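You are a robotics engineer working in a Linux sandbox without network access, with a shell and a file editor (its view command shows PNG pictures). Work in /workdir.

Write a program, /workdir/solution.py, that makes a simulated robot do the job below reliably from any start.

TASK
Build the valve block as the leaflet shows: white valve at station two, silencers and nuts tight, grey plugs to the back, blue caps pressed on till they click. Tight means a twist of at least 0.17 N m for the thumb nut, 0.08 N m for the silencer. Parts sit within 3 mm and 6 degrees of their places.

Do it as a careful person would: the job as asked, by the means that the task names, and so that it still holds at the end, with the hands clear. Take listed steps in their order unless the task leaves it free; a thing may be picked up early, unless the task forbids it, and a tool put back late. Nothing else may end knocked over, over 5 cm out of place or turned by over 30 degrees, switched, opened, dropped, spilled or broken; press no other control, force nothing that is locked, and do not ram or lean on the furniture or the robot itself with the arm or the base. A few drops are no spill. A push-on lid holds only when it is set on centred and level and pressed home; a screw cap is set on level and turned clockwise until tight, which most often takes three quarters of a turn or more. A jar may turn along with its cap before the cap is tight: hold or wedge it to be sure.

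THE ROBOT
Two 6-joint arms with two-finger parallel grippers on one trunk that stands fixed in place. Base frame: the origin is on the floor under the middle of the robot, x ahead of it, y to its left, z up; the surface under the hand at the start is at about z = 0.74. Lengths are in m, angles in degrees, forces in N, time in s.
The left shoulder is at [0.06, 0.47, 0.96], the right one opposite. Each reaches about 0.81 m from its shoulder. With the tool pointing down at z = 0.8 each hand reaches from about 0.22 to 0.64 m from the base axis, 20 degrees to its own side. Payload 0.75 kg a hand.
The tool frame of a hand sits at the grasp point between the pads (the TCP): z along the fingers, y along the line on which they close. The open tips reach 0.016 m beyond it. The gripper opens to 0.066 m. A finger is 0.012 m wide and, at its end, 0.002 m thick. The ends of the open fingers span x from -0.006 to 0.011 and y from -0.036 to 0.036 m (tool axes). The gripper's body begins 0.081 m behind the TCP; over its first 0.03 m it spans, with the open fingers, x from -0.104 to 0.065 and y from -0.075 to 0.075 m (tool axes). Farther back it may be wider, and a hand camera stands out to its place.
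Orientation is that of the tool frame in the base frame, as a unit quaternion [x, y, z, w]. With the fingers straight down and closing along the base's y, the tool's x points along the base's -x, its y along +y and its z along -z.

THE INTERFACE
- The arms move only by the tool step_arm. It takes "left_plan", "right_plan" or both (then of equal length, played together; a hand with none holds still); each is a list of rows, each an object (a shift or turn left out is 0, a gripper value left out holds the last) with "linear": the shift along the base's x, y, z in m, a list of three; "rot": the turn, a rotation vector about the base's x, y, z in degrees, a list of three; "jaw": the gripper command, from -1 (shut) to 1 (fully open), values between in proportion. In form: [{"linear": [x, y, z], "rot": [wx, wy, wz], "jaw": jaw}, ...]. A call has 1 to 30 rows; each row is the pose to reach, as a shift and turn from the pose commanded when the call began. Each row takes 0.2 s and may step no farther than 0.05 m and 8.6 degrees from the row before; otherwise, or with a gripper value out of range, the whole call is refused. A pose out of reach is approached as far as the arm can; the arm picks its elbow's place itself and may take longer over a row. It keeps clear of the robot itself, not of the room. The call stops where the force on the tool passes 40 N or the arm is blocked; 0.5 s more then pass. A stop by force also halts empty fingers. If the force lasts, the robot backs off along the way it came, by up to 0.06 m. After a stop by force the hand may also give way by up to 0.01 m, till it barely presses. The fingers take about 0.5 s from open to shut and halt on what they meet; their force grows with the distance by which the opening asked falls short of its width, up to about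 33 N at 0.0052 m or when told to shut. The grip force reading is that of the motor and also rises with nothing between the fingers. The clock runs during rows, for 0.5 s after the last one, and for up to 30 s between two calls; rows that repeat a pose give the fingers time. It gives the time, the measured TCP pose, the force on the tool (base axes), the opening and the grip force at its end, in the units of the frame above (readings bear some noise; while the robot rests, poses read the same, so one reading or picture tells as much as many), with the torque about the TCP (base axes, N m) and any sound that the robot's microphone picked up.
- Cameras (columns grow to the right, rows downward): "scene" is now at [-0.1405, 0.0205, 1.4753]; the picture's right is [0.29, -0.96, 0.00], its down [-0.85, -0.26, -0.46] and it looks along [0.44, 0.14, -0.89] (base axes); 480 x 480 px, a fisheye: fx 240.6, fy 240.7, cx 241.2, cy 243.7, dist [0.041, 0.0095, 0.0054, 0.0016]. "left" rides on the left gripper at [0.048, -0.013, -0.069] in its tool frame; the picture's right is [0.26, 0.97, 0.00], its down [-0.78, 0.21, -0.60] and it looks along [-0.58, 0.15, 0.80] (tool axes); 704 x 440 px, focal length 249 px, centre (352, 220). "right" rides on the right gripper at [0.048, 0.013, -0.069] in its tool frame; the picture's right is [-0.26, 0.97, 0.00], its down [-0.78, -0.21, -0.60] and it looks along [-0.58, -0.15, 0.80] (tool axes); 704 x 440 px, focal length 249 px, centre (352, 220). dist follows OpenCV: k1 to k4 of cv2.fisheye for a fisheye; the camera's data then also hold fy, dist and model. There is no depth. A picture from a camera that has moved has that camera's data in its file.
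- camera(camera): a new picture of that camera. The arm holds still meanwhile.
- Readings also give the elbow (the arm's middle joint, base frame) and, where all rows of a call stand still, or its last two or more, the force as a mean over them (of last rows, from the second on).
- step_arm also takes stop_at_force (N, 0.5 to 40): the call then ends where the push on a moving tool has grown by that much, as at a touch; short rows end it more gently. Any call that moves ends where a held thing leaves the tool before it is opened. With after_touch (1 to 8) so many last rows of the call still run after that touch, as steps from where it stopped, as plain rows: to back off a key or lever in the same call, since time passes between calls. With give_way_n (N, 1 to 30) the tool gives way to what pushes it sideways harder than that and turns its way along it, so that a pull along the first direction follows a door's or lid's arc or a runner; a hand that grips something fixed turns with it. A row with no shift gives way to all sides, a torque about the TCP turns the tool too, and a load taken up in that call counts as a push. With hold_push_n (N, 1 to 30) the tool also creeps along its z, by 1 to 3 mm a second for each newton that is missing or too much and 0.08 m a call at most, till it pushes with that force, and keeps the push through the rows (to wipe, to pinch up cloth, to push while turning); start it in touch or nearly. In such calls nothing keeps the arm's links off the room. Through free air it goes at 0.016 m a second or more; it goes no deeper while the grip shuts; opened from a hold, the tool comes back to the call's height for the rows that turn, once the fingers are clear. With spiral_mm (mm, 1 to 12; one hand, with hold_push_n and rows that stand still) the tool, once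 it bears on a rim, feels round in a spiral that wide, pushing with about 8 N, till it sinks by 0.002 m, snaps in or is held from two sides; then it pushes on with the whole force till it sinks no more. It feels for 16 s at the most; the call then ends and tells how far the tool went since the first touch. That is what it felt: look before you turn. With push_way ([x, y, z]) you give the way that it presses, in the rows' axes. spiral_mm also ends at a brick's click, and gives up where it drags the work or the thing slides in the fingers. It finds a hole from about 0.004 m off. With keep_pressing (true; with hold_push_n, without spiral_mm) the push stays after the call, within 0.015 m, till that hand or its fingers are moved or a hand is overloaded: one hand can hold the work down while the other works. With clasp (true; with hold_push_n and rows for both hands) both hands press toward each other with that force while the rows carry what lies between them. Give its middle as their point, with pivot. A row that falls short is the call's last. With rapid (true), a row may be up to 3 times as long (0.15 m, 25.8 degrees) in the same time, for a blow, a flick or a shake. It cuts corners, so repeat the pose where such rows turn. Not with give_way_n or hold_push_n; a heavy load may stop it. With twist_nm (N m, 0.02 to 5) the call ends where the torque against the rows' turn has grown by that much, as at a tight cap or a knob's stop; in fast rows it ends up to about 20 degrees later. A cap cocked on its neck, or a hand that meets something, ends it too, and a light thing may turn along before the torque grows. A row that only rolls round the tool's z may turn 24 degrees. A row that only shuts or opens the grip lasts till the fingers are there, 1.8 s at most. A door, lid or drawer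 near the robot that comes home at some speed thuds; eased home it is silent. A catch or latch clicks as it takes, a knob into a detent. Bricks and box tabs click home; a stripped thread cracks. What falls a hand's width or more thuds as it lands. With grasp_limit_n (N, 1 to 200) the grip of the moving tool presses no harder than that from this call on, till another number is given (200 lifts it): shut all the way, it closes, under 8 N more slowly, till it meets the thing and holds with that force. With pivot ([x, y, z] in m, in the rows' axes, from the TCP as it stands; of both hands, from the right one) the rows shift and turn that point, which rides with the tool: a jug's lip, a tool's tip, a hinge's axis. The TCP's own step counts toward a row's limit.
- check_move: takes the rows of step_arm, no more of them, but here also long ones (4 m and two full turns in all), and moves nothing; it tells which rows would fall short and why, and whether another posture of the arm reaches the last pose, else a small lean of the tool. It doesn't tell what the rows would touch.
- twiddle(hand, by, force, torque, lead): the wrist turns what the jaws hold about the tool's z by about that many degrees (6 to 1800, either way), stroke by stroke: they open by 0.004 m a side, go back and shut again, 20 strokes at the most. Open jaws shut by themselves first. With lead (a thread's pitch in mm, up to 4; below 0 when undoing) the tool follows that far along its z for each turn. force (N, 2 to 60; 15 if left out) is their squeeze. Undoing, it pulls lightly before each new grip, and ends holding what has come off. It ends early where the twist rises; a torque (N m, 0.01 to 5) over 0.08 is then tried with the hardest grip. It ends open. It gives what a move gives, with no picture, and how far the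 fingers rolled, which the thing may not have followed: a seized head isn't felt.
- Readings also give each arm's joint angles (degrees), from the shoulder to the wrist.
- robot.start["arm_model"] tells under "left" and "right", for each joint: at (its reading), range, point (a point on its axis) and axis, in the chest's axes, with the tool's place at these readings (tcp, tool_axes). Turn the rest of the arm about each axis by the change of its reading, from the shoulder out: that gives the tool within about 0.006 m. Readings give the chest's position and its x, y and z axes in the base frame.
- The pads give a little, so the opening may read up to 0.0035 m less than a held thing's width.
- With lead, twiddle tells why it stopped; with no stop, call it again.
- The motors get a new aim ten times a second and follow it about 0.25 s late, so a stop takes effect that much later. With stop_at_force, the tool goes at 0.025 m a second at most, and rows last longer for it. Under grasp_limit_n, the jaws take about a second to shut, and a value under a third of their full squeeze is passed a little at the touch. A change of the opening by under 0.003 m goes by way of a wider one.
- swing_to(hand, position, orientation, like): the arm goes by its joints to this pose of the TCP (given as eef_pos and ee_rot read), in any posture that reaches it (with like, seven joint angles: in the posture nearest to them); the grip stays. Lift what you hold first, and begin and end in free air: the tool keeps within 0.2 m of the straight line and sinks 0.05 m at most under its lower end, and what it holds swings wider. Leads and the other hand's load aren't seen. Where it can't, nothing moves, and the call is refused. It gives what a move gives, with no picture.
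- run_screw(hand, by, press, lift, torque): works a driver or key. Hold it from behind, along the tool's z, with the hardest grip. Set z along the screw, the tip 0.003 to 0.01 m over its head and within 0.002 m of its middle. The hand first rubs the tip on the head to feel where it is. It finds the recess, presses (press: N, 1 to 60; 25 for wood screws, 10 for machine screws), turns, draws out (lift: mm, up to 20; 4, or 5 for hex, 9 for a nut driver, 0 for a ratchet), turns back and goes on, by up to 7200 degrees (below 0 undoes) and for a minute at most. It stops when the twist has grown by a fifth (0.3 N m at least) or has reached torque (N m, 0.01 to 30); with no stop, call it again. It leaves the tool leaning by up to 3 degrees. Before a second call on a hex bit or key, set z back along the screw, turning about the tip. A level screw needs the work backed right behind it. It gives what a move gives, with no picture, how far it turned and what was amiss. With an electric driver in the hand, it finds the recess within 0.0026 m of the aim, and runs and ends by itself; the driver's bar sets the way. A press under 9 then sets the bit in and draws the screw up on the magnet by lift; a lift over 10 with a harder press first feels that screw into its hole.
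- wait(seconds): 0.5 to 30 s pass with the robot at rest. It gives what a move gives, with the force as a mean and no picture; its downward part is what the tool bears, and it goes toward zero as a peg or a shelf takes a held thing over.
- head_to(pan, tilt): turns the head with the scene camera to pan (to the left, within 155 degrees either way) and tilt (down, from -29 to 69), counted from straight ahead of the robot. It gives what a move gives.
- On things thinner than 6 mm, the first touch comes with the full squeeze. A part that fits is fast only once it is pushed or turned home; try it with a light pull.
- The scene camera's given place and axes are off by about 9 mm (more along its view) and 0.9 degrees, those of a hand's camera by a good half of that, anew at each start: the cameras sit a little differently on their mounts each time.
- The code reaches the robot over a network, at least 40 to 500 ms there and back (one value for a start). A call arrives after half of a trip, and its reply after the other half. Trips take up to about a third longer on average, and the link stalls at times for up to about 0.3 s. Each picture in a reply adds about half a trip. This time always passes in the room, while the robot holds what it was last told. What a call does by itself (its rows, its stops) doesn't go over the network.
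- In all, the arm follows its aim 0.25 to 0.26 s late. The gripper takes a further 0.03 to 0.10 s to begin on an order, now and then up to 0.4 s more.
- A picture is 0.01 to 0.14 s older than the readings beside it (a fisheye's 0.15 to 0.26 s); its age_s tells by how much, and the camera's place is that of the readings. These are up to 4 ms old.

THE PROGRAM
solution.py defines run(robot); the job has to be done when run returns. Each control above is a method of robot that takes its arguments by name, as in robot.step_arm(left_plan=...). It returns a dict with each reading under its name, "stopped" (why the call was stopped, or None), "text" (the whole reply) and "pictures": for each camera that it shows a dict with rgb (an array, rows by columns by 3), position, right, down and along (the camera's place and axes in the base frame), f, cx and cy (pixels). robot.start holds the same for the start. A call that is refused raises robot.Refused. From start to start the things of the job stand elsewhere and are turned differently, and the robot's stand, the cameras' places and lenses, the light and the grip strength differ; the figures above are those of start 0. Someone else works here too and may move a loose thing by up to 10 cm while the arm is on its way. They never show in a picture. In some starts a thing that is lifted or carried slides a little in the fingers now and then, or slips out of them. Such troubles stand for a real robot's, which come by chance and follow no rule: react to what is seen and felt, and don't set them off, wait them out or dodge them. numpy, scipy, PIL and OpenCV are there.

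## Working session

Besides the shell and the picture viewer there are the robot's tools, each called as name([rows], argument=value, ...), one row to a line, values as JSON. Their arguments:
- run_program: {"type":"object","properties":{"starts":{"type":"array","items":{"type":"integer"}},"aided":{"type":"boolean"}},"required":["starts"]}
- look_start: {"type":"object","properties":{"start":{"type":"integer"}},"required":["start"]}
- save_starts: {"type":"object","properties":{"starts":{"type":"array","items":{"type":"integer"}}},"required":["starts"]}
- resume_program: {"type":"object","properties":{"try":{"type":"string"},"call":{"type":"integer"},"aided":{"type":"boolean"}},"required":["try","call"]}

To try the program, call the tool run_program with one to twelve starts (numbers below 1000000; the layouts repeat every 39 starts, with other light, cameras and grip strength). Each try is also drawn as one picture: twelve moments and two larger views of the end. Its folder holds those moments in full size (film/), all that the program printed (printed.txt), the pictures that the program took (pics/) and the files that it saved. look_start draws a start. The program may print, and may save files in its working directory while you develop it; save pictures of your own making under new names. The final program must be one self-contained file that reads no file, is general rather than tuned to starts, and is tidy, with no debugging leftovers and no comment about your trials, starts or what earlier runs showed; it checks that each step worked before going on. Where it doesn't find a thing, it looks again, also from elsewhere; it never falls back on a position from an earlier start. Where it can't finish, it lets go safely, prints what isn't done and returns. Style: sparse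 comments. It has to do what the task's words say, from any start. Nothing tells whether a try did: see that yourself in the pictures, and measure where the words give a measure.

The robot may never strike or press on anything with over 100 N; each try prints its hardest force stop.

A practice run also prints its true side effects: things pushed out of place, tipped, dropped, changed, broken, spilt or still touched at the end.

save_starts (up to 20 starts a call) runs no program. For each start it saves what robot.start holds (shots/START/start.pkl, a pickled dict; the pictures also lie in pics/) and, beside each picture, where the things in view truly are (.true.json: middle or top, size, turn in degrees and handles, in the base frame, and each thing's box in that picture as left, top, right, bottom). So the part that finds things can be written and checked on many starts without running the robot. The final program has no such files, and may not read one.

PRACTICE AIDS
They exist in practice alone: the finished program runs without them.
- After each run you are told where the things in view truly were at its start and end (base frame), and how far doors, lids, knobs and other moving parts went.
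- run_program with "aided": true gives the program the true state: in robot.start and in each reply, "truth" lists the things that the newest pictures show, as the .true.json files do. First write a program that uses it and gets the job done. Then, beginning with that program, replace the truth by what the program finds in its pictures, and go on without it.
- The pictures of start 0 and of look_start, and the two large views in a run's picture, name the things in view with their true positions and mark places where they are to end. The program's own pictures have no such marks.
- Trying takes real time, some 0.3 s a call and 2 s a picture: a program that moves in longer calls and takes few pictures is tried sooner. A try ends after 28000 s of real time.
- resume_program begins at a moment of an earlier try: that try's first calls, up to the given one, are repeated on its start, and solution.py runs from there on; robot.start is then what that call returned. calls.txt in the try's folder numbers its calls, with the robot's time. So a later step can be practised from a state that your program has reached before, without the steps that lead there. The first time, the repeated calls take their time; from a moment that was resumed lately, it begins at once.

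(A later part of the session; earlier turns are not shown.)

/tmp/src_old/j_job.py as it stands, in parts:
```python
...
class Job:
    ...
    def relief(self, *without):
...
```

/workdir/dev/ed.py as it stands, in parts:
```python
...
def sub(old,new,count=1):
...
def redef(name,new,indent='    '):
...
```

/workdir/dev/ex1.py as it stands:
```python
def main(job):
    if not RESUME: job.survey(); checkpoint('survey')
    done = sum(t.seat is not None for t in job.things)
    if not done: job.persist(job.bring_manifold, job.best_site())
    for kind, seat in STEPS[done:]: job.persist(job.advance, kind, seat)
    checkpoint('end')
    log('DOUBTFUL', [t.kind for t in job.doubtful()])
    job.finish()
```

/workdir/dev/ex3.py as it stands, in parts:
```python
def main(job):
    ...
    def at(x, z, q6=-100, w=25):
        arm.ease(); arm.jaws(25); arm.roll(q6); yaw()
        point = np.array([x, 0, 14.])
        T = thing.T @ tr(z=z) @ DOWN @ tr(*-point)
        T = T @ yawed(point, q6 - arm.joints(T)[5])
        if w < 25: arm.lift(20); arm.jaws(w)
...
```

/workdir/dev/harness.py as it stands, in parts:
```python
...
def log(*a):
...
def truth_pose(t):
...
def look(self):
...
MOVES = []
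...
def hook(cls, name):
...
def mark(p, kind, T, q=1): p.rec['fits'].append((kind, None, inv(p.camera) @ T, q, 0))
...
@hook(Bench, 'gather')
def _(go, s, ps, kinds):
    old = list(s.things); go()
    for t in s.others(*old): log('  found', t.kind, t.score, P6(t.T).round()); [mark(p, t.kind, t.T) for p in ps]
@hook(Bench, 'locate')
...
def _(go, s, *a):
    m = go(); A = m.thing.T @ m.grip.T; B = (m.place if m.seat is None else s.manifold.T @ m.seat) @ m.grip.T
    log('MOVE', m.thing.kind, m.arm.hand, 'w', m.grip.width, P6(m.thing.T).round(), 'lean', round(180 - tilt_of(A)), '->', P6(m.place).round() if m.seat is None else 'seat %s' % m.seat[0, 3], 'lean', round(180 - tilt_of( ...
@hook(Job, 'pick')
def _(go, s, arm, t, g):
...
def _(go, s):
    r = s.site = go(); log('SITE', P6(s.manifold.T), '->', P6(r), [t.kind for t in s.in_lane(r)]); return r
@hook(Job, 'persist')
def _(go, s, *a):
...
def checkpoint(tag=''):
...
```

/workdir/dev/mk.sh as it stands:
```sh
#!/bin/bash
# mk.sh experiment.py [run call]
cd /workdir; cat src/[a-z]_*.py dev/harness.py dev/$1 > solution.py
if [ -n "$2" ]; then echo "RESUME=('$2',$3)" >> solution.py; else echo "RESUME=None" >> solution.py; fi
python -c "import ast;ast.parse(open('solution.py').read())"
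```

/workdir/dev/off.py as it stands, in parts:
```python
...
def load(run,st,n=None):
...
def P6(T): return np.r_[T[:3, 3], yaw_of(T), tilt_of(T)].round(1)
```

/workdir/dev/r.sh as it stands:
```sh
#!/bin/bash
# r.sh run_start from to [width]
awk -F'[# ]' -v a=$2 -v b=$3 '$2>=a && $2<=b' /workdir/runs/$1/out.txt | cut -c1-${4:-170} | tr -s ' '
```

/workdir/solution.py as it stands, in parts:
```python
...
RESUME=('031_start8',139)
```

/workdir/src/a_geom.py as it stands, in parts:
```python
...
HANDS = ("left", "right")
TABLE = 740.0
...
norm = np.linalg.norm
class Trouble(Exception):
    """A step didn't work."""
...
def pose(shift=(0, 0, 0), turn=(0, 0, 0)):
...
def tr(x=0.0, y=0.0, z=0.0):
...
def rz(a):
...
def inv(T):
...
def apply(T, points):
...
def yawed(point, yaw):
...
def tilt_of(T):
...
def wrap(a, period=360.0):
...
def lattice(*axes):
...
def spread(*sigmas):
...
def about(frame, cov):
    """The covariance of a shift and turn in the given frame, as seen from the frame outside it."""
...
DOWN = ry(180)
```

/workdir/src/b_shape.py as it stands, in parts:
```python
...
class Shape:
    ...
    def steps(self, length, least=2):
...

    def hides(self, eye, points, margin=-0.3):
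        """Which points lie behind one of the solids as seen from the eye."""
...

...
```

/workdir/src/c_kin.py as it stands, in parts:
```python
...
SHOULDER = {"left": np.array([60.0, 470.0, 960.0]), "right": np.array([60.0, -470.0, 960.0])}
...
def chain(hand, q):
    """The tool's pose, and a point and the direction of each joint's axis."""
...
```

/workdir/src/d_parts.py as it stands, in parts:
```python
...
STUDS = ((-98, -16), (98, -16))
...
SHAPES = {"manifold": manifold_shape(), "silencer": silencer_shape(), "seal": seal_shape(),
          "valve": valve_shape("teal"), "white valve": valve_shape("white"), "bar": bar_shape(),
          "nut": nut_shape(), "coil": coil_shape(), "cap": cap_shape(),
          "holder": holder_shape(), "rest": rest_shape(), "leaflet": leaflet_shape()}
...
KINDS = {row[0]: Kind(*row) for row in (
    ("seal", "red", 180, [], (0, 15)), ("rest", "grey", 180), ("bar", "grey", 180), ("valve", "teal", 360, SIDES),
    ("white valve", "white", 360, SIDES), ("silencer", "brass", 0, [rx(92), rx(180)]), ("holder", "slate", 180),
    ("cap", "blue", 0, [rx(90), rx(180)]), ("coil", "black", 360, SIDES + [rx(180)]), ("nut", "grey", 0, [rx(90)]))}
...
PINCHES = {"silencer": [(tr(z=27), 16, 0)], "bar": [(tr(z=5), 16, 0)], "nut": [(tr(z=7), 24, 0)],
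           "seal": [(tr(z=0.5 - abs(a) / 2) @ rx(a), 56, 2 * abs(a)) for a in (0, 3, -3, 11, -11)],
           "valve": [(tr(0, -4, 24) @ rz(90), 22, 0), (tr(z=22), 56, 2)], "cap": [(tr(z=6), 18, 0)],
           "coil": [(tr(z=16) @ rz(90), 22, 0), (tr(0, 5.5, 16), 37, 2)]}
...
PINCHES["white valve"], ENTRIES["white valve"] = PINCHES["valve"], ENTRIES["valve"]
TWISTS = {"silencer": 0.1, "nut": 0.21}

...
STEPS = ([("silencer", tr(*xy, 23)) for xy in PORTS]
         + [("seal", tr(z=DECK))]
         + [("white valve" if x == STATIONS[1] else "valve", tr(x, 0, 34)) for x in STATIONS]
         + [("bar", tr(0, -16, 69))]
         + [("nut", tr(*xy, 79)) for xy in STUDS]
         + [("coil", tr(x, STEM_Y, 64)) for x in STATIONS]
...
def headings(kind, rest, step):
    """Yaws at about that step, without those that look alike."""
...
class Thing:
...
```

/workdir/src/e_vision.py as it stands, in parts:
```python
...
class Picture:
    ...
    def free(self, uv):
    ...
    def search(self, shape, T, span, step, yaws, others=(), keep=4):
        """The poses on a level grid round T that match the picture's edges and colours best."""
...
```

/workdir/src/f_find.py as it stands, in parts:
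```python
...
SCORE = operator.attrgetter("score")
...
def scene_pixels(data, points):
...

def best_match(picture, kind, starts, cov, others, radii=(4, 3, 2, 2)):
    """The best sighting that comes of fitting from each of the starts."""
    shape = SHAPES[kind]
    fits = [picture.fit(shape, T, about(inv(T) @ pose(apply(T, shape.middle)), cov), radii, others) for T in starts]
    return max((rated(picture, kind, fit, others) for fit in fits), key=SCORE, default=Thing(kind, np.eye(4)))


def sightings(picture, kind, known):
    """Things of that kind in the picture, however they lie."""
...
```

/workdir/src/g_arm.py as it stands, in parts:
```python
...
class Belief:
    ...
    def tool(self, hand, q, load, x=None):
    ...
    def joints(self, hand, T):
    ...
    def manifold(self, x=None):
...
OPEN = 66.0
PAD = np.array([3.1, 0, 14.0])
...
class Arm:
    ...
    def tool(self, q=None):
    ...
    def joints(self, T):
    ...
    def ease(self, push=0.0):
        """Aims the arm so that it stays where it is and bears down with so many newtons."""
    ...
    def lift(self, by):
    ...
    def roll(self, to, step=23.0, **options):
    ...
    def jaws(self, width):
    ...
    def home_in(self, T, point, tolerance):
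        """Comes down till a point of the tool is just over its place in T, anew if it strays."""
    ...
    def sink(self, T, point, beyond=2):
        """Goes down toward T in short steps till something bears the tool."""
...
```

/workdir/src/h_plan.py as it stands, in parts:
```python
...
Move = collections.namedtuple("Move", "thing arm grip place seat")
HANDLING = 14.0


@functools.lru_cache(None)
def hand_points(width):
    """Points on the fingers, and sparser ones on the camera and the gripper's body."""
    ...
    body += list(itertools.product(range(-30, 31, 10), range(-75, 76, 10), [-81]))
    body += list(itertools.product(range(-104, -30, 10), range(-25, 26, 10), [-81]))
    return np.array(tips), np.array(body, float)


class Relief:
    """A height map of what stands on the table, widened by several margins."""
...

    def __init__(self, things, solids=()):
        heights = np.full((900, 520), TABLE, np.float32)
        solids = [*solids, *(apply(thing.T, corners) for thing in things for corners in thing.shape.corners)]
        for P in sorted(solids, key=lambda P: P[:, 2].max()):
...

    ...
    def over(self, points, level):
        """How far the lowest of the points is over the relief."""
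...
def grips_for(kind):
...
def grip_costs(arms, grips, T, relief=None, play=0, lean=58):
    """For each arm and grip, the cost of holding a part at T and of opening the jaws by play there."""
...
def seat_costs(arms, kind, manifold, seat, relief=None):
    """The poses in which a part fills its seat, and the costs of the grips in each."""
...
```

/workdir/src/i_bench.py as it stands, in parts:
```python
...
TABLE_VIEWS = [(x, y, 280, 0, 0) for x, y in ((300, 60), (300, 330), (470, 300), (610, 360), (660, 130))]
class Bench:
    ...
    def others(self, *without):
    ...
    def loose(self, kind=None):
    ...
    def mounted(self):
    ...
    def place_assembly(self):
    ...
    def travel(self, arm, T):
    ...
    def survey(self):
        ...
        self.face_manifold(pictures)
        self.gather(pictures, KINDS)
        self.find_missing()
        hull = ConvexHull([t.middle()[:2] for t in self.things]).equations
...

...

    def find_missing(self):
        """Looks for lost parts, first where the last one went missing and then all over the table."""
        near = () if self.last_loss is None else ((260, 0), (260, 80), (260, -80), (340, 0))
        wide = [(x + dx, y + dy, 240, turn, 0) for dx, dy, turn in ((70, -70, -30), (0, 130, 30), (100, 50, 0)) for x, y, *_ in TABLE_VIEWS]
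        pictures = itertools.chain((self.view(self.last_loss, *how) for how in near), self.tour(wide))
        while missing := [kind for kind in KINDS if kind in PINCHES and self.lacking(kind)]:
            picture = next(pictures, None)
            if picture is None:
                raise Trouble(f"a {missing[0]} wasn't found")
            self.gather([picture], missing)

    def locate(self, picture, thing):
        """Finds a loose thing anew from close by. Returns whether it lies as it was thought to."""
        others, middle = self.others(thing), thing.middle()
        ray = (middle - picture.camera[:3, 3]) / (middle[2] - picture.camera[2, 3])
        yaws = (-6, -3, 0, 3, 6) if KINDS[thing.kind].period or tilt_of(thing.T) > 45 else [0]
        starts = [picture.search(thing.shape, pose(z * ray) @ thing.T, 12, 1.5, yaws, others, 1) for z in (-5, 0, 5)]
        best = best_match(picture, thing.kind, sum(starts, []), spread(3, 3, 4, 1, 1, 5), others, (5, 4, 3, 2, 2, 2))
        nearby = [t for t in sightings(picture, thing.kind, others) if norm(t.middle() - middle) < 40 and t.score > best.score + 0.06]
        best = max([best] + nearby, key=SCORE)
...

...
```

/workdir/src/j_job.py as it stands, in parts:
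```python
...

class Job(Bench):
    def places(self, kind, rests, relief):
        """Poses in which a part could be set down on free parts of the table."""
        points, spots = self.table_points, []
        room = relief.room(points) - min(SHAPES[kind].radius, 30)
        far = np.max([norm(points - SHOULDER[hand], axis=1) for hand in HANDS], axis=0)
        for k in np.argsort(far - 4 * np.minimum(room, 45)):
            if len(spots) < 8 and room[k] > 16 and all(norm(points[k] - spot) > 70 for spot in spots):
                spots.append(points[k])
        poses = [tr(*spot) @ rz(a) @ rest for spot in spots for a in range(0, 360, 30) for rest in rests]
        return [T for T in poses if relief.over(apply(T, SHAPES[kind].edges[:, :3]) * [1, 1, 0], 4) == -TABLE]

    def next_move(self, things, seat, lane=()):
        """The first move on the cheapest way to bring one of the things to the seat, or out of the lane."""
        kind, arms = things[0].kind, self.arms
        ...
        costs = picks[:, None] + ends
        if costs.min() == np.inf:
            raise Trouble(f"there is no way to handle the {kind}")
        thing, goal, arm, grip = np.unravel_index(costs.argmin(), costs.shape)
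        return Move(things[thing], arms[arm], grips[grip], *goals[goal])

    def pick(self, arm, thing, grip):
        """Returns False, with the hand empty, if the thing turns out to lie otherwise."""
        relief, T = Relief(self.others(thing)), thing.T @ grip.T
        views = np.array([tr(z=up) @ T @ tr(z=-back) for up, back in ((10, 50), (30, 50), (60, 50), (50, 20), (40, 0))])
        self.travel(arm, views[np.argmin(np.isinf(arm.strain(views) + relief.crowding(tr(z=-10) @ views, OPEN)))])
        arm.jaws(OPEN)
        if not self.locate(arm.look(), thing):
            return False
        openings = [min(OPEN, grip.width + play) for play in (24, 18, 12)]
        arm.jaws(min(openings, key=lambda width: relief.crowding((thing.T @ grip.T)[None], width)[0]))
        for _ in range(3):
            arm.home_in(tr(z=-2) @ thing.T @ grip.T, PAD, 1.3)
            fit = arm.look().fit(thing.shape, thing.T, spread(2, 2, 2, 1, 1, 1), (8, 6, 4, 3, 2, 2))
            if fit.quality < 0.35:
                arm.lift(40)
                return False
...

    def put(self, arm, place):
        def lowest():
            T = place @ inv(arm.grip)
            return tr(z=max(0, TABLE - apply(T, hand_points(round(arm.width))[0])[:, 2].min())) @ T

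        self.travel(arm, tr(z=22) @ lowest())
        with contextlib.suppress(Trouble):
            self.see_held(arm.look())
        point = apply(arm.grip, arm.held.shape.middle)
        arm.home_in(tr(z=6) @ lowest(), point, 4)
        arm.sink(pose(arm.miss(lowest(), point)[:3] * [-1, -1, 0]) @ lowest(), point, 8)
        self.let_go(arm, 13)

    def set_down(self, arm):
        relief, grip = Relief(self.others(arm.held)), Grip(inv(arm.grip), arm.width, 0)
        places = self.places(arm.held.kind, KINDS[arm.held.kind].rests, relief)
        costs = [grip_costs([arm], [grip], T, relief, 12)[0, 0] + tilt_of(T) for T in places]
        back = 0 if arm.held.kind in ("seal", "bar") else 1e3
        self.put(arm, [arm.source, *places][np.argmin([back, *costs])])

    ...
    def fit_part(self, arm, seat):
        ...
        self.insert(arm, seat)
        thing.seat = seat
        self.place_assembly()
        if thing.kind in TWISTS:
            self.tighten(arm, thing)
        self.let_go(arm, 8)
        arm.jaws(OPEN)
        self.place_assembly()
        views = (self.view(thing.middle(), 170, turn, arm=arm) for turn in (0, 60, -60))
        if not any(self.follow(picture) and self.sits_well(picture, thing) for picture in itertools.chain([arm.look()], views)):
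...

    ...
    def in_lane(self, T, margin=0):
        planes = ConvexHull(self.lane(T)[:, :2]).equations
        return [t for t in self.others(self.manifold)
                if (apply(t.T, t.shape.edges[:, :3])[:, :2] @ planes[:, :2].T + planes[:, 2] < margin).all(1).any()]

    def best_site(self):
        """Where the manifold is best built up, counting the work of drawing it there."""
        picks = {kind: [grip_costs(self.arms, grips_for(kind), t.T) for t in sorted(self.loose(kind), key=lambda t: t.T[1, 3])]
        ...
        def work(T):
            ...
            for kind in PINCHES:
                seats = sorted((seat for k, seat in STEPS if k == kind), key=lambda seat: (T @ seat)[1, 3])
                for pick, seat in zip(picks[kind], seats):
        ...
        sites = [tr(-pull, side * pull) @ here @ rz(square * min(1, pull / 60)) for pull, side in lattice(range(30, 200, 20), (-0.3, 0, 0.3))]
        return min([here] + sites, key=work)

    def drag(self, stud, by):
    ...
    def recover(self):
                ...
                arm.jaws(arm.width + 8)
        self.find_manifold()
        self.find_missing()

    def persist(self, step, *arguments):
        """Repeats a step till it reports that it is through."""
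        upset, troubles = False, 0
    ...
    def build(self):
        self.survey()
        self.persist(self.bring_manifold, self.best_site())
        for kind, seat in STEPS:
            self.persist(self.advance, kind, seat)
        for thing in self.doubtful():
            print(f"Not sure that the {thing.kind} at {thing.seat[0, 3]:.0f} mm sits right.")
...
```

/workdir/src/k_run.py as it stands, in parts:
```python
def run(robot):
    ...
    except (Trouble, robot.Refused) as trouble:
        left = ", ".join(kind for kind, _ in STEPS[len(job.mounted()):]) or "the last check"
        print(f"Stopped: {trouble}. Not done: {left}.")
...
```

```bash
cd /workdir/dev && cp -r ../src ../src_bak6 && cat > /tmp/e1.py <<'EOF'
from ed import *
sub('''TWISTS = {"silencer": 0.1, "nut": 0.21}''','''# Where a threaded part is gripped for its last turn, and the twist then read, with the wrist's friction.
TWISTS = {"silencer": (24, 0.17), "nut": (-5, 0.3)}''')
redef('tighten','''
    def take_hold(self, arm, thing, height, roll):
        """Grips a part on its thread anew, with the wrist rolled to that angle. Returns whether it holds."""
        width, point = PINCHES[thing.kind][0][1], PAD * [0.4, 1, 1]

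        def aim():
            T = thing.T @ tr(z=height) @ DOWN @ tr(*-point)
            return T @ yawed(point, roll - arm.joints(T)[5])

        arm.ease()
        arm.jaws(width + 6)
        if arm.miss(aim(), point)[2] > 4:
            arm.lift(20)
        arm.roll(roll)
        self.follow(arm.look())
        miss = arm.miss(aim(), point)
        if norm(miss[:3] / (1, 1, 2.5)) > 1.3 or norm(miss[3:5]) > 1.5:
            arm.home_in(tr(z=-2.5) @ aim(), point, 0.8)
            arm.ease()
        arm.jaws(0)
        return abs(arm.width + 1.7 - width) < 2.7

    def tighten(self, arm, thing):
        """Runs a started thread down and turns it on in short steps. Returns whether it came tight."""
        height, twist = TWISTS[thing.kind]
        across = wrap(arm.joints(self.manifold.T @ pose(thing.seat[:3, 3]) @ DOWN)[5], 180)
        for _ in range(4):
            for _ in range(8):
                if self.take_hold(arm, thing, PINCHES[thing.kind][0][0][2, 3], -163) and arm.roll(165, twist_nm=0.07):
                    break
            twists = []
            for _ in range(4):
                if self.take_hold(arm, thing, height, across - 14):
                    for _ in range(7):
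                        arm.roll(arm.aim[5] + 4)
                        twists.append(arm.torque[2])
                        if sum(t >= twist for t in twists[-3:]) > 1:
                            return True
                    if np.mean(twists[-4:]) < 0.09:
                        break
        return False
''')
sub('''        if thing.kind in TWISTS:
            self.tighten(arm, thing)
        self.let_go(arm, 8)
        arm.jaws(OPEN)
        self.place_assembly()
''','''        if thing.kind in TWISTS and not self.tighten(arm, thing):
            print(f"Not sure that the {thing.kind} at {seat[0, 3]:.0f} mm is tight.")
        self.let_go(arm, 8)
        arm.jaws(OPEN)
''')
sub('''        thing.seat = seat
        self.place_assembly()
''','''        thing.seat, arm.held = seat, None
        self.place_assembly()
''')
sub('''        arm.ease()
        arm.held.T = arm.tool() @ arm.grip
        arm.jaws(arm.width + play)
''','''        arm.ease()
        arm.jaws(arm.width + play)
''')
EOF
python - < /tmp/e1.py
cat > /tmp/t.py <<'EOF'
from off import *
job=load('031',14,238)
for t in job.things: print(t.kind,P6(t.T),t.seat is not None)
rel=Relief(job.things)
pl=job.places('silencer',KINDS['silencer'].rests[:1],rel)
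print({tuple(T[:2,3].round()) for T in pl})
tp=job.table_points; print(tp.min(0),tp.max(0))
g=grips_for('silencer')
for t in job.loose('silencer'):
    c=grip_costs(job.arms,g,t.T,Relief(job.others(t)),12); print(np.isfinite(c).sum(1), sorted({round(180-tilt_of(g[k].T)) for k in np.flatnonzero(np.isfinite(c).any(0))}))
for k,s in STEPS[:2]:
    print(seat_costs(job.arms,k,job.manifold.T,s,rel)[1].min((0,2)))
EOF
python - < /tmp/t.py; grep -E "SITE|DRAG|dragged|MOVE|TROUBLE" ../runs/031_start14/out.txt | cut -c1-170 | tr -s ' '
```

```text
manifold [456.6  57.2 740.  -88.5   0. ] False
leaflet [829.7   5.8 740.  -98.2   0. ] False
seal [ 633.5 -302.7  754.   102.     0.4] False
rest [ 608.6 -307.8  740.3  101.8    0.1] False
bar [ 564.8 -317.1  754.5  101.8    0. ] False
valve [579.4 356.6 739.5  38.9   0.1] False
valve [471.7 308.  739.5  93.7   0.1] False
valve [678.6 282.1 739.1  44.6   0.1] False
white valve [575.3 262.9 740.4  39.6   0.2] False
silencer [ 396.1 -200.9  740.    -0.     0. ] False
silencer [ 477.1 -265.8  739.3   -0.     0. ] False
holder [ 384.7 -222.   739.4   75.7    0. ] False
cap [351.4 -23.1 742.9   0.    0.6] False
cap [365.5  84.1 739.5   0.    0. ] False
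cap [412.  269.2 740.9  60.1   0.8] False
cap [ 601.6 -168.6  740.3  -30.1    1. ] False
coil [354.3  30.8 739.3  54.8   0.1] False
coil [498.2 257.  739.6  64.7   0.1] False
coil [462.8 407.  739.4 137.4   0. ] False
nut [ 465.5 -142.7  740.    -0.     0. ] False
nut [ 459.6 -210.1  742.7  -29.8    0.2] False
coil [365.3 180.6 739.2 134.9   0. ] False
{(np.float64(580.0), np.float64(0.0)), (np.float64(590.0), np.float64(-70.0)), (np.float64(360.0), np.float64(-80.0)), (np.float64(570.0), np.float64(70.0)), (np.float64(650.0), np.float64(-10.0)), (np.float64(580.0), np.float64(140.0)), (np.float64(640.0), np.float64(60.0)), (np.float64(400.0), np.float64(-140.0))}
[ 350. -320.  740.] [690. 410. 740.]
[  0 151] [0, 8, 15, 22, 30, 37, 38, 45, 52]
[  0 136] [0, 8, 15, 22, 30, 37, 38, 45, 52]
[0.04  inf]
[ inf 1.12]
#42 SITE [591.2 23.9 740. -93.3 0. ] -> [461.2 62.9 740. -90. 0. ] ['cap', 'cap', 'cap', 'coil', 'nut']
#42 MOVE cap left w 18 [432. 29. 739. 0. 0.] lean 8 -> [350. -20. 740. 0. 0.] lean 8 [-59. 52. 65. -4. 56. -1.]
#69 MOVE cap left w 18 [478. 134. 740. 0. 0.] lean 0 -> [410. 270. 740. 60. 0.] lean 0 [-28. 31. 108. -4. 41. -61.]
#95 MOVE cap right w 18 [484. 34. 739. 0. 0.] lean 22 -> [ 600. -170. 740. -30. 0.] lean 22 [28. 52. 68. 4. 38. -2.]
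#123 MOVE coil left w 22 [444. 195. 740. 147. 0.] lean 0 -> [504. 370. 740. -90. 0.] lean 0 [-11. 37. 94. -4. 50. -14.]
#134 MOVE coil left w 22 [444. 194. 739. 144. 0.] lean 0 -> [504. 370. 740. -90. 0.] lean 0 [-11. 37. 94. -4. 50. -14.]
#137 TROUBLE the coil isn't where it was
#141 MOVE nut right w 24 [416. -21. 740. 0. 0.] lean 7 -> [ 460. -210. 740. -30. 0.] lean 8 [32. 37. 97. 2. 39. 4.]
#164 DRAG (-98, -16) [-63. 34. 0.]
#183 dragged [-75. 29. 0.] [540.4 60.7 740. -76.9 0. ]
#183 DRAG (98, -16) [-69. 11. 0.]
#201 dragged [-60. -6. 0.] [504.9 53.2 740. -91.1 0. ]
#201 DRAG (-98, -16) [-36. 9. 0.]
#220 dragged [-47. 8. 0.] [476.3 65.5 740. -80.3 0. ]
#220 DRAG (98, -16) [-32. -1. 0.]
#238 dragged [-34. -7. 0.] [456.6 57.2 740. -88.5 0. ]
#238 TROUBLE there is no way to handle the silencer
#243 TROUBLE there is no way to handle the silencer
#245 TROUBLE there is no way to handle the silencer
#247 TROUBLE there is no way to handle the silencer
#249 TROUBLE there is no way to handle the silencer
#251 TROUBLE there is no way to handle the silencer
#253 TROUBLE there is no way to handle the silencer
#253 TROUBLE too many attempts have failed
```

```bash
cd /workdir/dev && cat lib.py data.py | head -60; ls ../runs/031_start14/pics | head -3; cat > /tmp/t.py <<'EOF'
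from off import *
import json
ims=[]
for r in ('031_start14','031_start8','027_start3','027_start38','027_start17','027_start23'):
    f=sorted(glob.glob('/workdir/runs/%s/pics/*scene.png'%r))[-1]; d=json.load(open(f[:-4]+'.json')); im=cv2.imread(f)
    for x in range(200,900,100):
        uv=scene_pixels(d,lattice([x],range(-700,701,20),[TABLE])); cv2.polylines(im,[uv.round().astype(np.int32)],False,(0,0,255) if x in(300,600) else (0,255,255),1)
    for y in range(-600,601,300):
        uv=scene_pixels(d,lattice(range(200,801,20),[y],[TABLE])); cv2.polylines(im,[uv.round().astype(np.int32)],False,(0,255,255),1)
    ims.append(im[60:420])
cv2.imwrite('/tmp/a.png',np.vstack([np.hstack(ims[:3]),np.hstack(ims[3:])]))
EOF
python - < /tmp/t.py
```

```text
import os,glob,pickle,json,sys
os.environ["OMP_NUM_THREADS"]=os.environ["OPENBLAS_NUM_THREADS"]="1"
exec(''.join(open(f).read() for f in sorted(glob.glob('/workdir/src/[a-z]_*.py'))))
np.set_printoptions(linewidth=220,suppress=True,precision=2)
def rundir(n,st='*'): return sorted(glob.glob(f'/workdir/runs/{int(n):03d}_start{st}'))[0]
def loadlog(n,st='*'): return pickle.load(open(rundir(n,st)+'/log.pkl','rb'))
def jt(m):
    T,p,a=chain(m['hand'],m['q']); return np.cross(a,T[:3,3]-p)@m['force']/1000+a@m['torque']
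cv2.setNumThreads(1)
from lib import *
KIND={'valve manifold':'manifold','seal plate':'seal','clamp bar':'bar','solenoid valve':'valve','valve coil':'coil','coil cap':'cap','thumb nut':'nut','silencer':'silencer','silencer holder':'holder','ribbed rest':'rest','leaflet':'leaflet'}
def truth_pose(t):
    T = pose([t['centre'][0] * 1000, t['centre'][1] * 1000, t['foot_top_z'][0] * 1000]) @ rz(t['yaw'])
    return T @ tr(y={'valve coil': -5.5}.get(t['name'], 0))
def pictures(n,st='*',only=None):
    d=rundir(n,st); P={p['n']:p for p in loadlog(n,st)['pics']}
    files=sorted([f for f in glob.glob(d+'/pics/*t.png') if '/000_' not in f],key=lambda f:int(f.split('/')[-1].split('_')[0])); files=dict(zip(sorted(P)[::-1],files[::-1]))
    for k,p in P.items():
        if k not in files or only and k not in only: continue
        pic=Picture(cv2.imread(files[k])[:,:,::-1],p['camera']); pic.cover(fingers(round(p['width'])),p['camera']@inv(p['mount'])); pic.rec=p; yield pic
def alltruth(n,st='*'):
    return list({(t['name'],tuple(t['centre'])):t for p in loadlog(n,st)['pics'] for t in p['truth']}.values())
000_left.json
000_left.png
000_right.json
```

View /tmp/a.png

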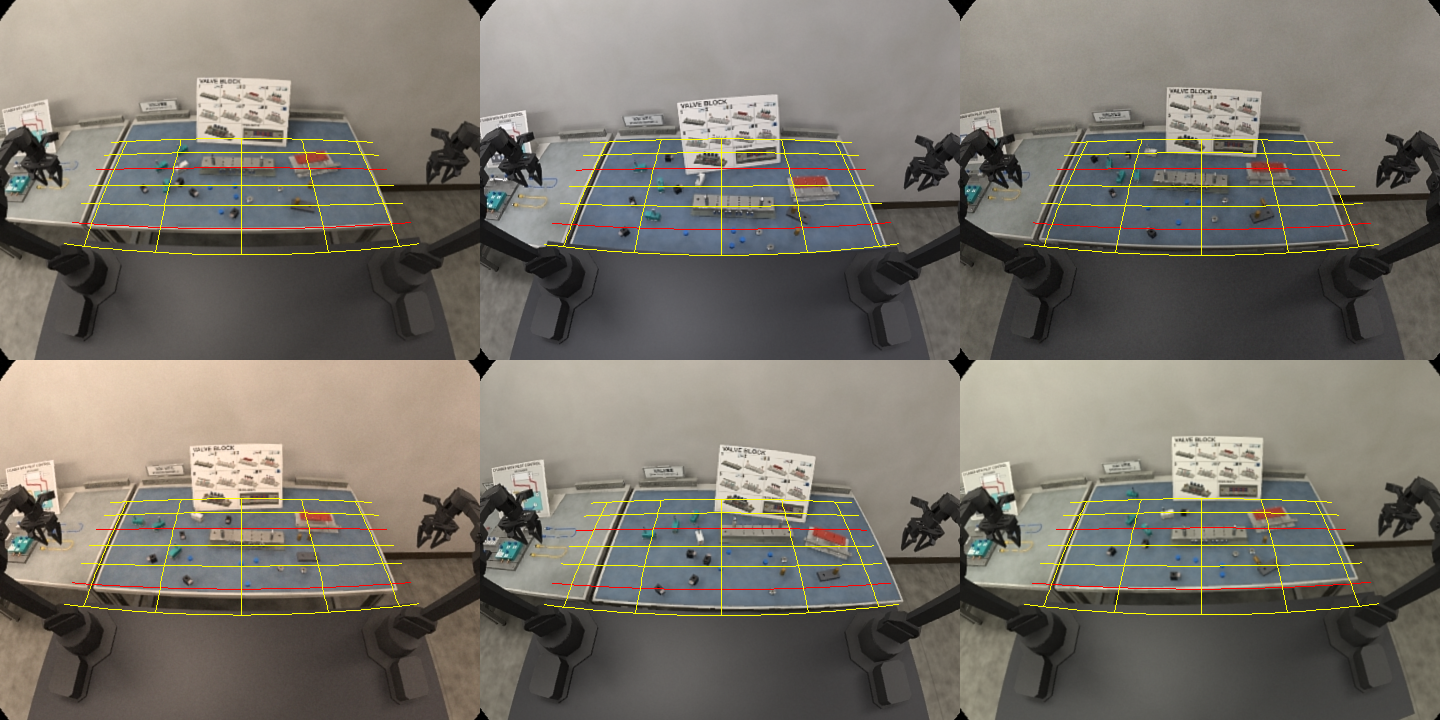

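```bash
cd /workdir/dev && cat > /tmp/e2.py <<'EOF'
from ed import *
# deck and wrist
sub('''    body += list(itertools.product(range(-104, -30, 10), range(-25, 26, 10), [-81]))
''','''    body += list(itertools.product(range(-104, -30, 10), range(-25, 26, 10), [-81]))
    body += list(itertools.product([-104], (-25, 25), [-125])) + list(itertools.product((-40, 40), (-40, 40), (-150, -200)))
''')
sub('''        solids = [*solids, *(apply''','''        solids = [TRUNK, *solids, *(apply''')
sub('''HANDLING = 14.0
''','''HANDLING = 14.0
TRUNK = lattice((60, 165), (-890, 890), [885])
''')
sub('''class Relief:''','''def over_table(T, width, depth=0):
    """The tool's pose, raised if its fingers would be more than depth under the table's top."""
    return tr(z=max(0, TABLE - depth - apply(T, hand_points(round(width))[0])[:, 2].min())) @ T


class Relief:''')
redef('places','''
    def places(self, kind, rests, relief):
        """Poses in which a part could be set down on free parts of the table."""
        points, spots = self.table_points, []
        room = relief.room(points) - min(SHAPES[kind].radius, 30)
        far = np.max([norm(points - SHOULDER[hand], axis=1) for hand in HANDS], axis=0)
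        for count, least, apart, worth in ((7, 16, 70, 4), (12, 4, 40, 2)):
            for k in np.argsort(far - worth * np.minimum(room, 45)):
                if len(spots) < count and room[k] > least and all(norm(points[k] - spot) > apart for spot in spots):
                    spots.append(points[k])
        poses = [tr(*spot) @ rz(a) @ rest for spot in spots for a in range(0, 360, 30) for rest in rests]
        return [T for T in poses if relief.over(apply(T, SHAPES[kind].edges[:, :3]) * [1, 1, 0], 4) == -TABLE]
''')
sub('''        if costs.min() == np.inf:
            raise Trouble(f"there is no way to handle the {kind}")
        thing, goal, arm, grip = np.unravel_index(costs.argmin(), costs.shape)
        return Move(things[thing], arms[arm], grips[grip], *goals[goal])
''','''        thing, goal, arm, grip = np.unravel_index(costs.argmin(), costs.shape)
        return Move(things[thing], arms[arm], grips[grip], *goals[goal]) if costs.min() < np.inf else None

    def move_aside(self, thing, lane, site):
        seat = min((seat for kind, seat in STEPS if kind == thing.kind), key=lambda s: norm((site @ s - thing.T)[:2, 3]))
        return self.next_move([thing], inv(self.manifold.T) @ site @ seat, lane)

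    def clearing_move(self, things, seat):
        """A move that takes away a part without which the seat could be filled."""
        for other in sorted(self.loose(), key=lambda t: norm(t.middle() - things[0].middle()))[1:]:
            self.things.remove(other)
            helps = self.next_move([t for t in things if t is not other], seat)
            self.things.append(other)
            lane = [t.middle() + lattice((-45, 45), (-45, 45), [0]) for t in (other, *things)]
            if helps and (move := self.move_aside(other, lane, self.manifold.T)):
                return move
        return None
''')
sub('''            arm.home_in(tr(z=-2) @ thing.T @ grip.T, PAD, 1.3)
            fit = arm.look().fit(thing.shape, thing.T, spread(2, 2, 2, 1, 1, 1), (8, 6, 4, 3, 2, 2))
''','''            arm.home_in(tr(z=-2) @ over_table(thing.T @ grip.T, grip.width, 1.5), PAD, 1.3)
            fit = arm.look().fit(thing.shape, thing.T, doubt(thing.shape, thing.T, spread(2, 2, 1, 1, 1, 1)), (8, 6, 4, 3, 2, 2))
''')
sub('''def best_match(picture''','''def doubt(shape, T, cov):
    """A covariance about the shape's middle and the base's axes, in the shape's frame."""
    return about(inv(T) @ pose(apply(T, shape.middle)), cov)


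def best_match(picture''')
sub('''about(inv(T) @ pose(apply(T, shape.middle)), cov), radii, others)''','''doubt(shape, T, cov), radii, others)''')
sub('''        starts = [picture.search(thing.shape, pose(z * ray) @ thing.T, 12, 1.5, yaws, others, 1) for z in (-5, 0, 5)]
        best = best_match(picture, thing.kind, sum(starts, []), spread(3, 3, 4, 1, 1, 5), others, (5, 4, 3, 2, 2, 2))
''','''        hover = apply(thing.T, thing.shape.points)[:, 2].min() - TABLE
        heights = np.array([-1, 0, 1]) * min(5, thing.shape.radius / 12) - hover * (hover < 6)
        starts = [picture.search(thing.shape, pose(z * ray) @ thing.T, 12, 1.5, yaws, others, 1) for z in heights]
        best = best_match(picture, thing.kind, sum(starts, []), spread(3, 3, 1.5, 1, 1, 5), others, (5, 4, 3, 2, 2, 2))
''')
redef('put','''
    def put(self, arm, place):
        def lowest():
            return over_table(place @ inv(arm.grip), arm.width)

        thing, middle = arm.held, apply(place, arm.held.shape.middle)
        self.travel(arm, tr(z=22) @ lowest())
        with contextlib.suppress(Trouble):
            self.see_held(arm.look())
        point = apply(arm.grip, thing.shape.middle)
        arm.home_in(tr(z=6) @ lowest(), point, 4)
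        arm.sink(pose(arm.miss(lowest(), point)[:3] * [-1, -1, 0]) @ lowest(), point, 8)
        miss = arm.miss(lowest(), point)
        if -miss[2] > 12:
            self.table_points = self.table_points[norm((self.table_points - middle)[:, :2], axis=1) > 30]
            raise Trouble(f"the {thing.kind} doesn't come down on the table")
        thing.T = pose(miss[:3] * [-1, -1, 0]) @ yawed(middle, -miss[5]) @ place
        self.let_go(arm, 13)
''')
redef('advance','''
    def carry_out(self, move):
        if move is None:
            raise Trouble("there is no way to handle a part")
        if self.pick(move.arm, move.thing, move.grip):
            if move.seat is None:
                self.put(move.arm, move.place)
            else:
                self.fit_part(move.arm, move.seat)

    def advance(self):
        """Makes one move toward filling the next seat."""
        kind, seat = self.steps_left()[0]
        if not self.loose(kind):
            self.find_missing()
        things = self.loose(kind)
        if not things:
            raise Trouble(f"a {kind} wasn't found")
        move = self.next_move(things, seat) or self.clearing_move(things, seat)
        if move is None:
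            self.forget(things[0])
        self.carry_out(move)
''')
sub('''        return [t for t in self.others(self.manifold)
''','''        return [t for t in self.others(self.manifold, *self.mounted())
''')
sub('''(seat for k, seat in STEPS if k == kind)''','''(seat for k, seat in self.steps_left() if k == kind)''')
sub('''        return min([here] + sites, key=work)
''','''        best = min([here] + sites * len(self.loose("bar")), key=work)
        return None if best is here else best
''')
sub('''"""Where the manifold is best built up, counting the work of drawing it there."""''','''"""A better place for the manifold, if it is worth the work and its posts are still free."""''')
redef('bring_manifold','''
    def bring_manifold(self):
        """Clears the way or makes one pull toward the site."""
        ways = [apply(inv(self.manifold.T) @ self.site, (*stud, 0)) - (*stud, 0) for stud in STUDS]
        stud, (x, y, _) = max(zip(STUDS, ways), key=lambda pair: abs(pair[1][1]))
        if abs(y) < 12:
            self.site = None
        elif in_way := [t for t in self.in_lane(self.site) if t.kind in PINCHES]:
            moves = (self.move_aside(thing, [self.lane(self.site)], self.site) for thing in in_way)
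            self.carry_out(next(filter(None, moves), None))
        else:
            y = np.clip(y * (0.8 if min(abs(way[1]) for way in ways) > 20 else 1), -65, 65)
            self.drag(stud, self.manifold.T[:3, :2] @ (np.clip(x, -0.5 * abs(y), 0.5 * abs(y)), y))
''')
sub('''        self.find_manifold()
        self.find_missing()
''','''        self.find_manifold()
        if self.last_loss is not None:
            self.find_missing()
        self.site = self.best_site()
''')
redef('persist','''
    def fill_seat(self):
        """Works on the next seat, through some troubles, till it is filled."""
        left, upset, troubles = len(self.steps_left()), False, 0
        for _ in range(45):
            try:
                if upset:
                    self.recover()
                upset = False
                if self.site is None:
                    self.advance()
                else:
                    self.bring_manifold()
                if len(self.steps_left()) < left:
                    return
            except (Trouble, self.robot.Refused) as trouble:
                print(f"Trouble: {trouble}.")
                upset, troubles = True, troubles + 1
                if troubles > 8:
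                    break
        raise Trouble("too many attempts have failed")
''')
sub('''        self.persist(self.bring_manifold, self.best_site())
        for kind, seat in STEPS:
            self.persist(self.advance, kind, seat)
''','''        self.site = self.best_site()
        while self.steps_left():
            self.fill_seat()
''')
sub('''class Job(Bench):
''','''class Job(Bench):
    site = None

    def steps_left(self):
        return STEPS[len(self.mounted()):]

''')
sub('''STEPS[len(job.mounted()):]''','''job.steps_left()''')
# searching
sub('''        self.gather(pictures, KINDS)
''','''        for kind in KINDS:
            self.gather([thing for picture in pictures for thing in sightings(picture, kind, self.things)], 0.4)
''')
redef('gather','''
    def gather(self, found, least):
        """Takes the best sightings for the things that aren't known yet."""
        for thing in sorted(found, key=SCORE, reverse=True):
            apart = all(norm(thing.middle() - t.middle()) > 16 for t in self.things if t.kind not in ("rest", "holder"))
            if self.lacking(thing.kind) and apart and thing.score > least:
                self.things.append(thing)
''')
redef('find_missing','''
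    def find_missing(self):
        """Looks for lost parts, first where the last one went missing and then all over the table."""
        loss, found = self.last_loss, []
        near = () if loss is None else ((240, 0), (240, 80), (240, -80), (340, 0))
        wide = [(x + dx, y + dy, 240, turn, 0) for dx, dy, turn in ((70, -70, -30), (0, 130, 30), (100, 50, 0)) for x, y, *_ in TABLE_VIEWS]
        pictures = itertools.chain((self.view(loss, *how) for how in near), self.tour(wide))
        for n in range(len(near) + 2 * len(wide)):
            missing = [kind for kind in KINDS if kind in PINCHES and self.lacking(kind)]
            picture = next(pictures) if missing else None
            for kind in missing:
                found += sightings(picture, kind, self.things)
                found += strays(picture, kind, self.things, loss) if n < len(near) else []
            self.gather(found, max(0.4, 0.7 - 0.1 * n))
        self.last_loss = None
''')
open('/workdir/src/f_find.py','a').write('''

def strays(picture, kind, known, point):
    """Things of that kind that have fallen onto something near the point."""
    shape = SHAPES[kind]
    tops = [apply(thing.T, corners) for thing in known for corners in thing.shape.corners if thing.shape.radius > 40]
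    levels = {round(P[:, 2].max()) for P in tops if np.ptp(P, axis=0).max() > 60 and gap(P, point) < 40}
    for rest, level in itertools.product(KINDS[kind].rests, levels):
        yaws = headings(kind, rest, min(18, 500 / shape.radius))
        starts = picture.search(shape, tr(*point[:2], level) @ rest, 50, 2.5, yaws, known, 3)
        yield best_match(picture, kind, starts, spread(3, 3, 3, 4, 4, 8), known)


def gap(corners, point):
    """How far a point is outside the corners' hull, seen from above."""
    return -cv2.pointPolygonTest(cv2.convexHull(np.float32(corners[:, :2])), tuple(map(float, point[:2])), True)
''')
sub('''def _(go, s, ps, kinds):
    old = list(s.things); go()
    for t in s.others(*old): log('  found', t.kind, t.score, P6(t.T).round()); [mark(p, t.kind, t.T) for p in ps]''','''def _(go, s, found, least):
    old = list(s.things); go()
    for t in s.others(*old):
        if t.score < 0.6 or s.table_points is not None: log('  found', t.kind, t.score, P6(t.T).round())''')
sub('''    m = go(); A = m.thing.T''','''    m = go()
    if m is None: return log('  no way', a[0][0].kind)
    A = m.thing.T''')
sub('''r = s.site = go(); log('SITE', P6(s.manifold.T), '->', P6(r), [t.kind for t in s.in_lane(r)]); return r''','''r = go(); log('SITE', P6(s.manifold.T), *(() if r is None else ('->', P6(r), [t.kind for t in s.in_lane(r)]))); return r''')
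sub('''@hook(Job, 'persist')''','''@hook(Job, 'tighten')
def _(go, s, arm, t):
    n = REC.n; r = go(); log('  TIGHT', r, [float(m['torque'][2]) for m in MOVES if m['n'] > n and len(m['aims']) == 1 and abs(m['aims'][0][5] - m['aim0'][5] - 4) < 1e-6]); return r
@hook(Job, 'take_hold')
def _(go, s, arm, t, h, roll):
    r = go()
    if not r: log('  bad hold', h, arm.width)
    return r
@hook(Job, 'fill_seat')''')
open('ex1.py','w').write('''def main(job):
    if not RESUME: job.survey(); job.site = job.best_site()
    try:
        while job.steps_left(): job.fill_seat()
        checkpoint('end')
        log('DOUBTFUL', [t.kind for t in job.doubtful()])
    except Trouble: pass
    job.finish()
''')
EOF
python - < /tmp/e2.py; cat > /tmp/t.py <<'EOF'
from off import *
import time
job=load('031',14,238)
t=time.time(); m=job.next_move(job.loose('silencer'),STEPS[0][1]); print(time.time()-t, m and (m.arm.hand,P6(m.place)))
print({tuple(T[:2,3].round().tolist()) for T in job.places('silencer',KINDS['silencer'].rests[:1],Relief(job.things))})
t=time.time(); m=job.clearing_move(job.loose('silencer'),STEPS[0][1]); print(time.time()-t, m and (m.thing.kind,P6(m.thing.T),m.arm.hand,P6(m.place)))
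t=time.time(); print(job.best_site(), time.time()-t)
EOF
python - < /tmp/t.py; ./r.sh 031_start0 895 960
```

```text
1.14542818069458 ('right', array([380.,   0., 740.,  30.,   0.]))
{(580.0, 0.0), (590.0, -70.0), (610.0, -30.0), (380.0, 0.0), (360.0, -80.0), (570.0, 70.0), (650.0, -10.0), (580.0, 140.0), (370.0, -120.0), (560.0, -40.0), (640.0, 60.0), (600.0, 40.0)}
1.9988980293273926 ('nut', array([ 459.6, -210.1,  742.7,  -29.8,    0.2]), 'right', array([360., -80., 740.,   0.,   0.]))
None 4.004330158233643
#896 SITS valve 0.61 [ 0.2 -0.6 -0.2 0.6 0.5] truth [60.4 0.7 34. -0. 0. ]
#896 CK 1415 cpu 127
#896 MOVE bar right w 16 [ 517. -306. 755. 67. 0.] lean 8 -> [300. 50. 740. 120. 0.] lean 8 [ 64. 56. 57. 8. 60. -58.]
#901 locate True 0.91 [-0.4 1.5 0.4 -0. -0. -0. ]
#908 TROUBLE the bar wasn't lifted
#909 >> step_arm ['stopped in row 2 (right hand): the held thing left the tool']
#909 TROUBLE the arm was stopped on its way
#921 found bar 0.45 [ 524. -245. 741. 76. 0.]
#921 TROUBLE there is no way to handle the bar
#925 TROUBLE there is no way to handle the bar
#927 TROUBLE there is no way to handle the bar
#929 TROUBLE there is no way to handle the bar
#931 TROUBLE there is no way to handle the bar
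#931 TROUBLE too many attempts have failed
#931 Traceback (most recent call last):
```

```bash
cd /workdir/dev && cat > /tmp/t.py <<'EOF'
from off import *
import time
for p in pictures('031',0,range(909,922)):
    known=[Thing(k,T) for k,T,_,_ in p.rec['things'] if k!='bar']
    tr_=[t for t in p.rec['truth'] if t['name']=='clamp bar']
    t=time.time()
    f=list(strays(p,'bar',known,np.array([517,-306,740.]))); t=time.time()-t
    g=list(sightings(p,'bar',known))
    print(p.rec['n'],round(t,1),[(round(x.score,2),P6(x.T).round().tolist()) for x in f+g if x.score>0.2],tr_ and P6(truth_pose(tr_[0])))
EOF
python - < /tmp/t.py | sed 's/np.float64//g'
```

```text
913 1.4 [((0.81), [519.0, -316.0, 742.0, 77.0, 4.0])] [ 510. -297.  755. -103.    0.]
917 1.4 [((0.65), [512.0, -305.0, 743.0, 76.0, 4.0]), ((0.23), [504.0, -293.0, 755.0, 67.0, 0.0])] [ 510. -297.  755. -103.    0.]
919 1.2 [((0.61), [511.0, -287.0, 745.0, 77.0, 2.0]), ((0.28), [606.0, -330.0, 755.0, 67.0, 0.0]), ((0.28), [516.0, -261.0, 740.0, 77.0, 0.0])] [ 510. -297.  755. -103.    0.]
921 1.4 [((0.65), [510.0, -300.0, 744.0, 77.0, 3.0]), ((0.45), [524.0, -245.0, 741.0, 76.0, 0.0])] [ 510. -297.  755. -103.    0.]
```

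```bash
cd /workdir/dev && cat > /tmp/e3.py <<'EOF'
from ed import *
redef('strays','''
def strays(picture, kind, known, point):
    """Things of that kind that have fallen onto a broad thing near the point."""
    shape = SHAPES[kind]
    solids = [apply(thing.T, corners) for thing in known for corners in thing.shape.corners if thing.kind != "leaflet"]
    levels = {round(P[:, 2].max()) for P in solids if np.ptp(P[:, :2], axis=0).max() > 65 and gap(P, point) < 30 + shape.radius / 2}
    for rest, level in itertools.product(KINDS[kind].rests, levels):
        yaws = headings(kind, rest, min(18, 500 / shape.radius))
        starts = picture.search(shape, tr(*point[:2], level) @ rest, 50, 2.5, yaws, known, 3)
        best = best_match(picture, kind, starts, spread(3, 3, 2, 3, 3, 8), known)
        if not any(thing.shape.holds(apply(inv(thing.T) @ best.T, shape.edges[:, :3])) for thing in known):
            yield best
''','')
sub('''    def hides(self, eye''','''    def holds(self, points):
        """Whether one of the points lies well inside."""
        return any((points @ planes[:, :3].T + planes[:, 3] < -2.5).all(1).any() for planes in self.hulls)

    def hides(self, eye''')
EOF
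python - < /tmp/e3.py; python - < /tmp/t.py | sed 's/np.float64//g'; ./mk.sh ex1.py
```

```text
913 3.6 [((0.83), [509.0, -301.0, 755.0, 77.0, 2.0])] [ 510. -297.  755. -103.    0.]
917 3.3 [((0.71), [508.0, -300.0, 755.0, 76.0, 1.0]), ((0.59), [511.0, -305.0, 743.0, 76.0, 2.0]), ((0.23), [504.0, -293.0, 755.0, 67.0, 0.0])] [ 510. -297.  755. -103.    0.]
919 3.3 [((0.9), [508.0, -301.0, 755.0, 76.0, 1.0]), ((0.28), [606.0, -330.0, 755.0, 67.0, 0.0]), ((0.28), [516.0, -261.0, 740.0, 77.0, 0.0])] [ 510. -297.  755. -103.    0.]
921 3.4 [((0.85), [508.0, -301.0, 755.0, 77.0, 2.0]), ((0.45), [524.0, -245.0, 741.0, 76.0, 0.0])] [ 510. -297.  755. -103.    0.]
```

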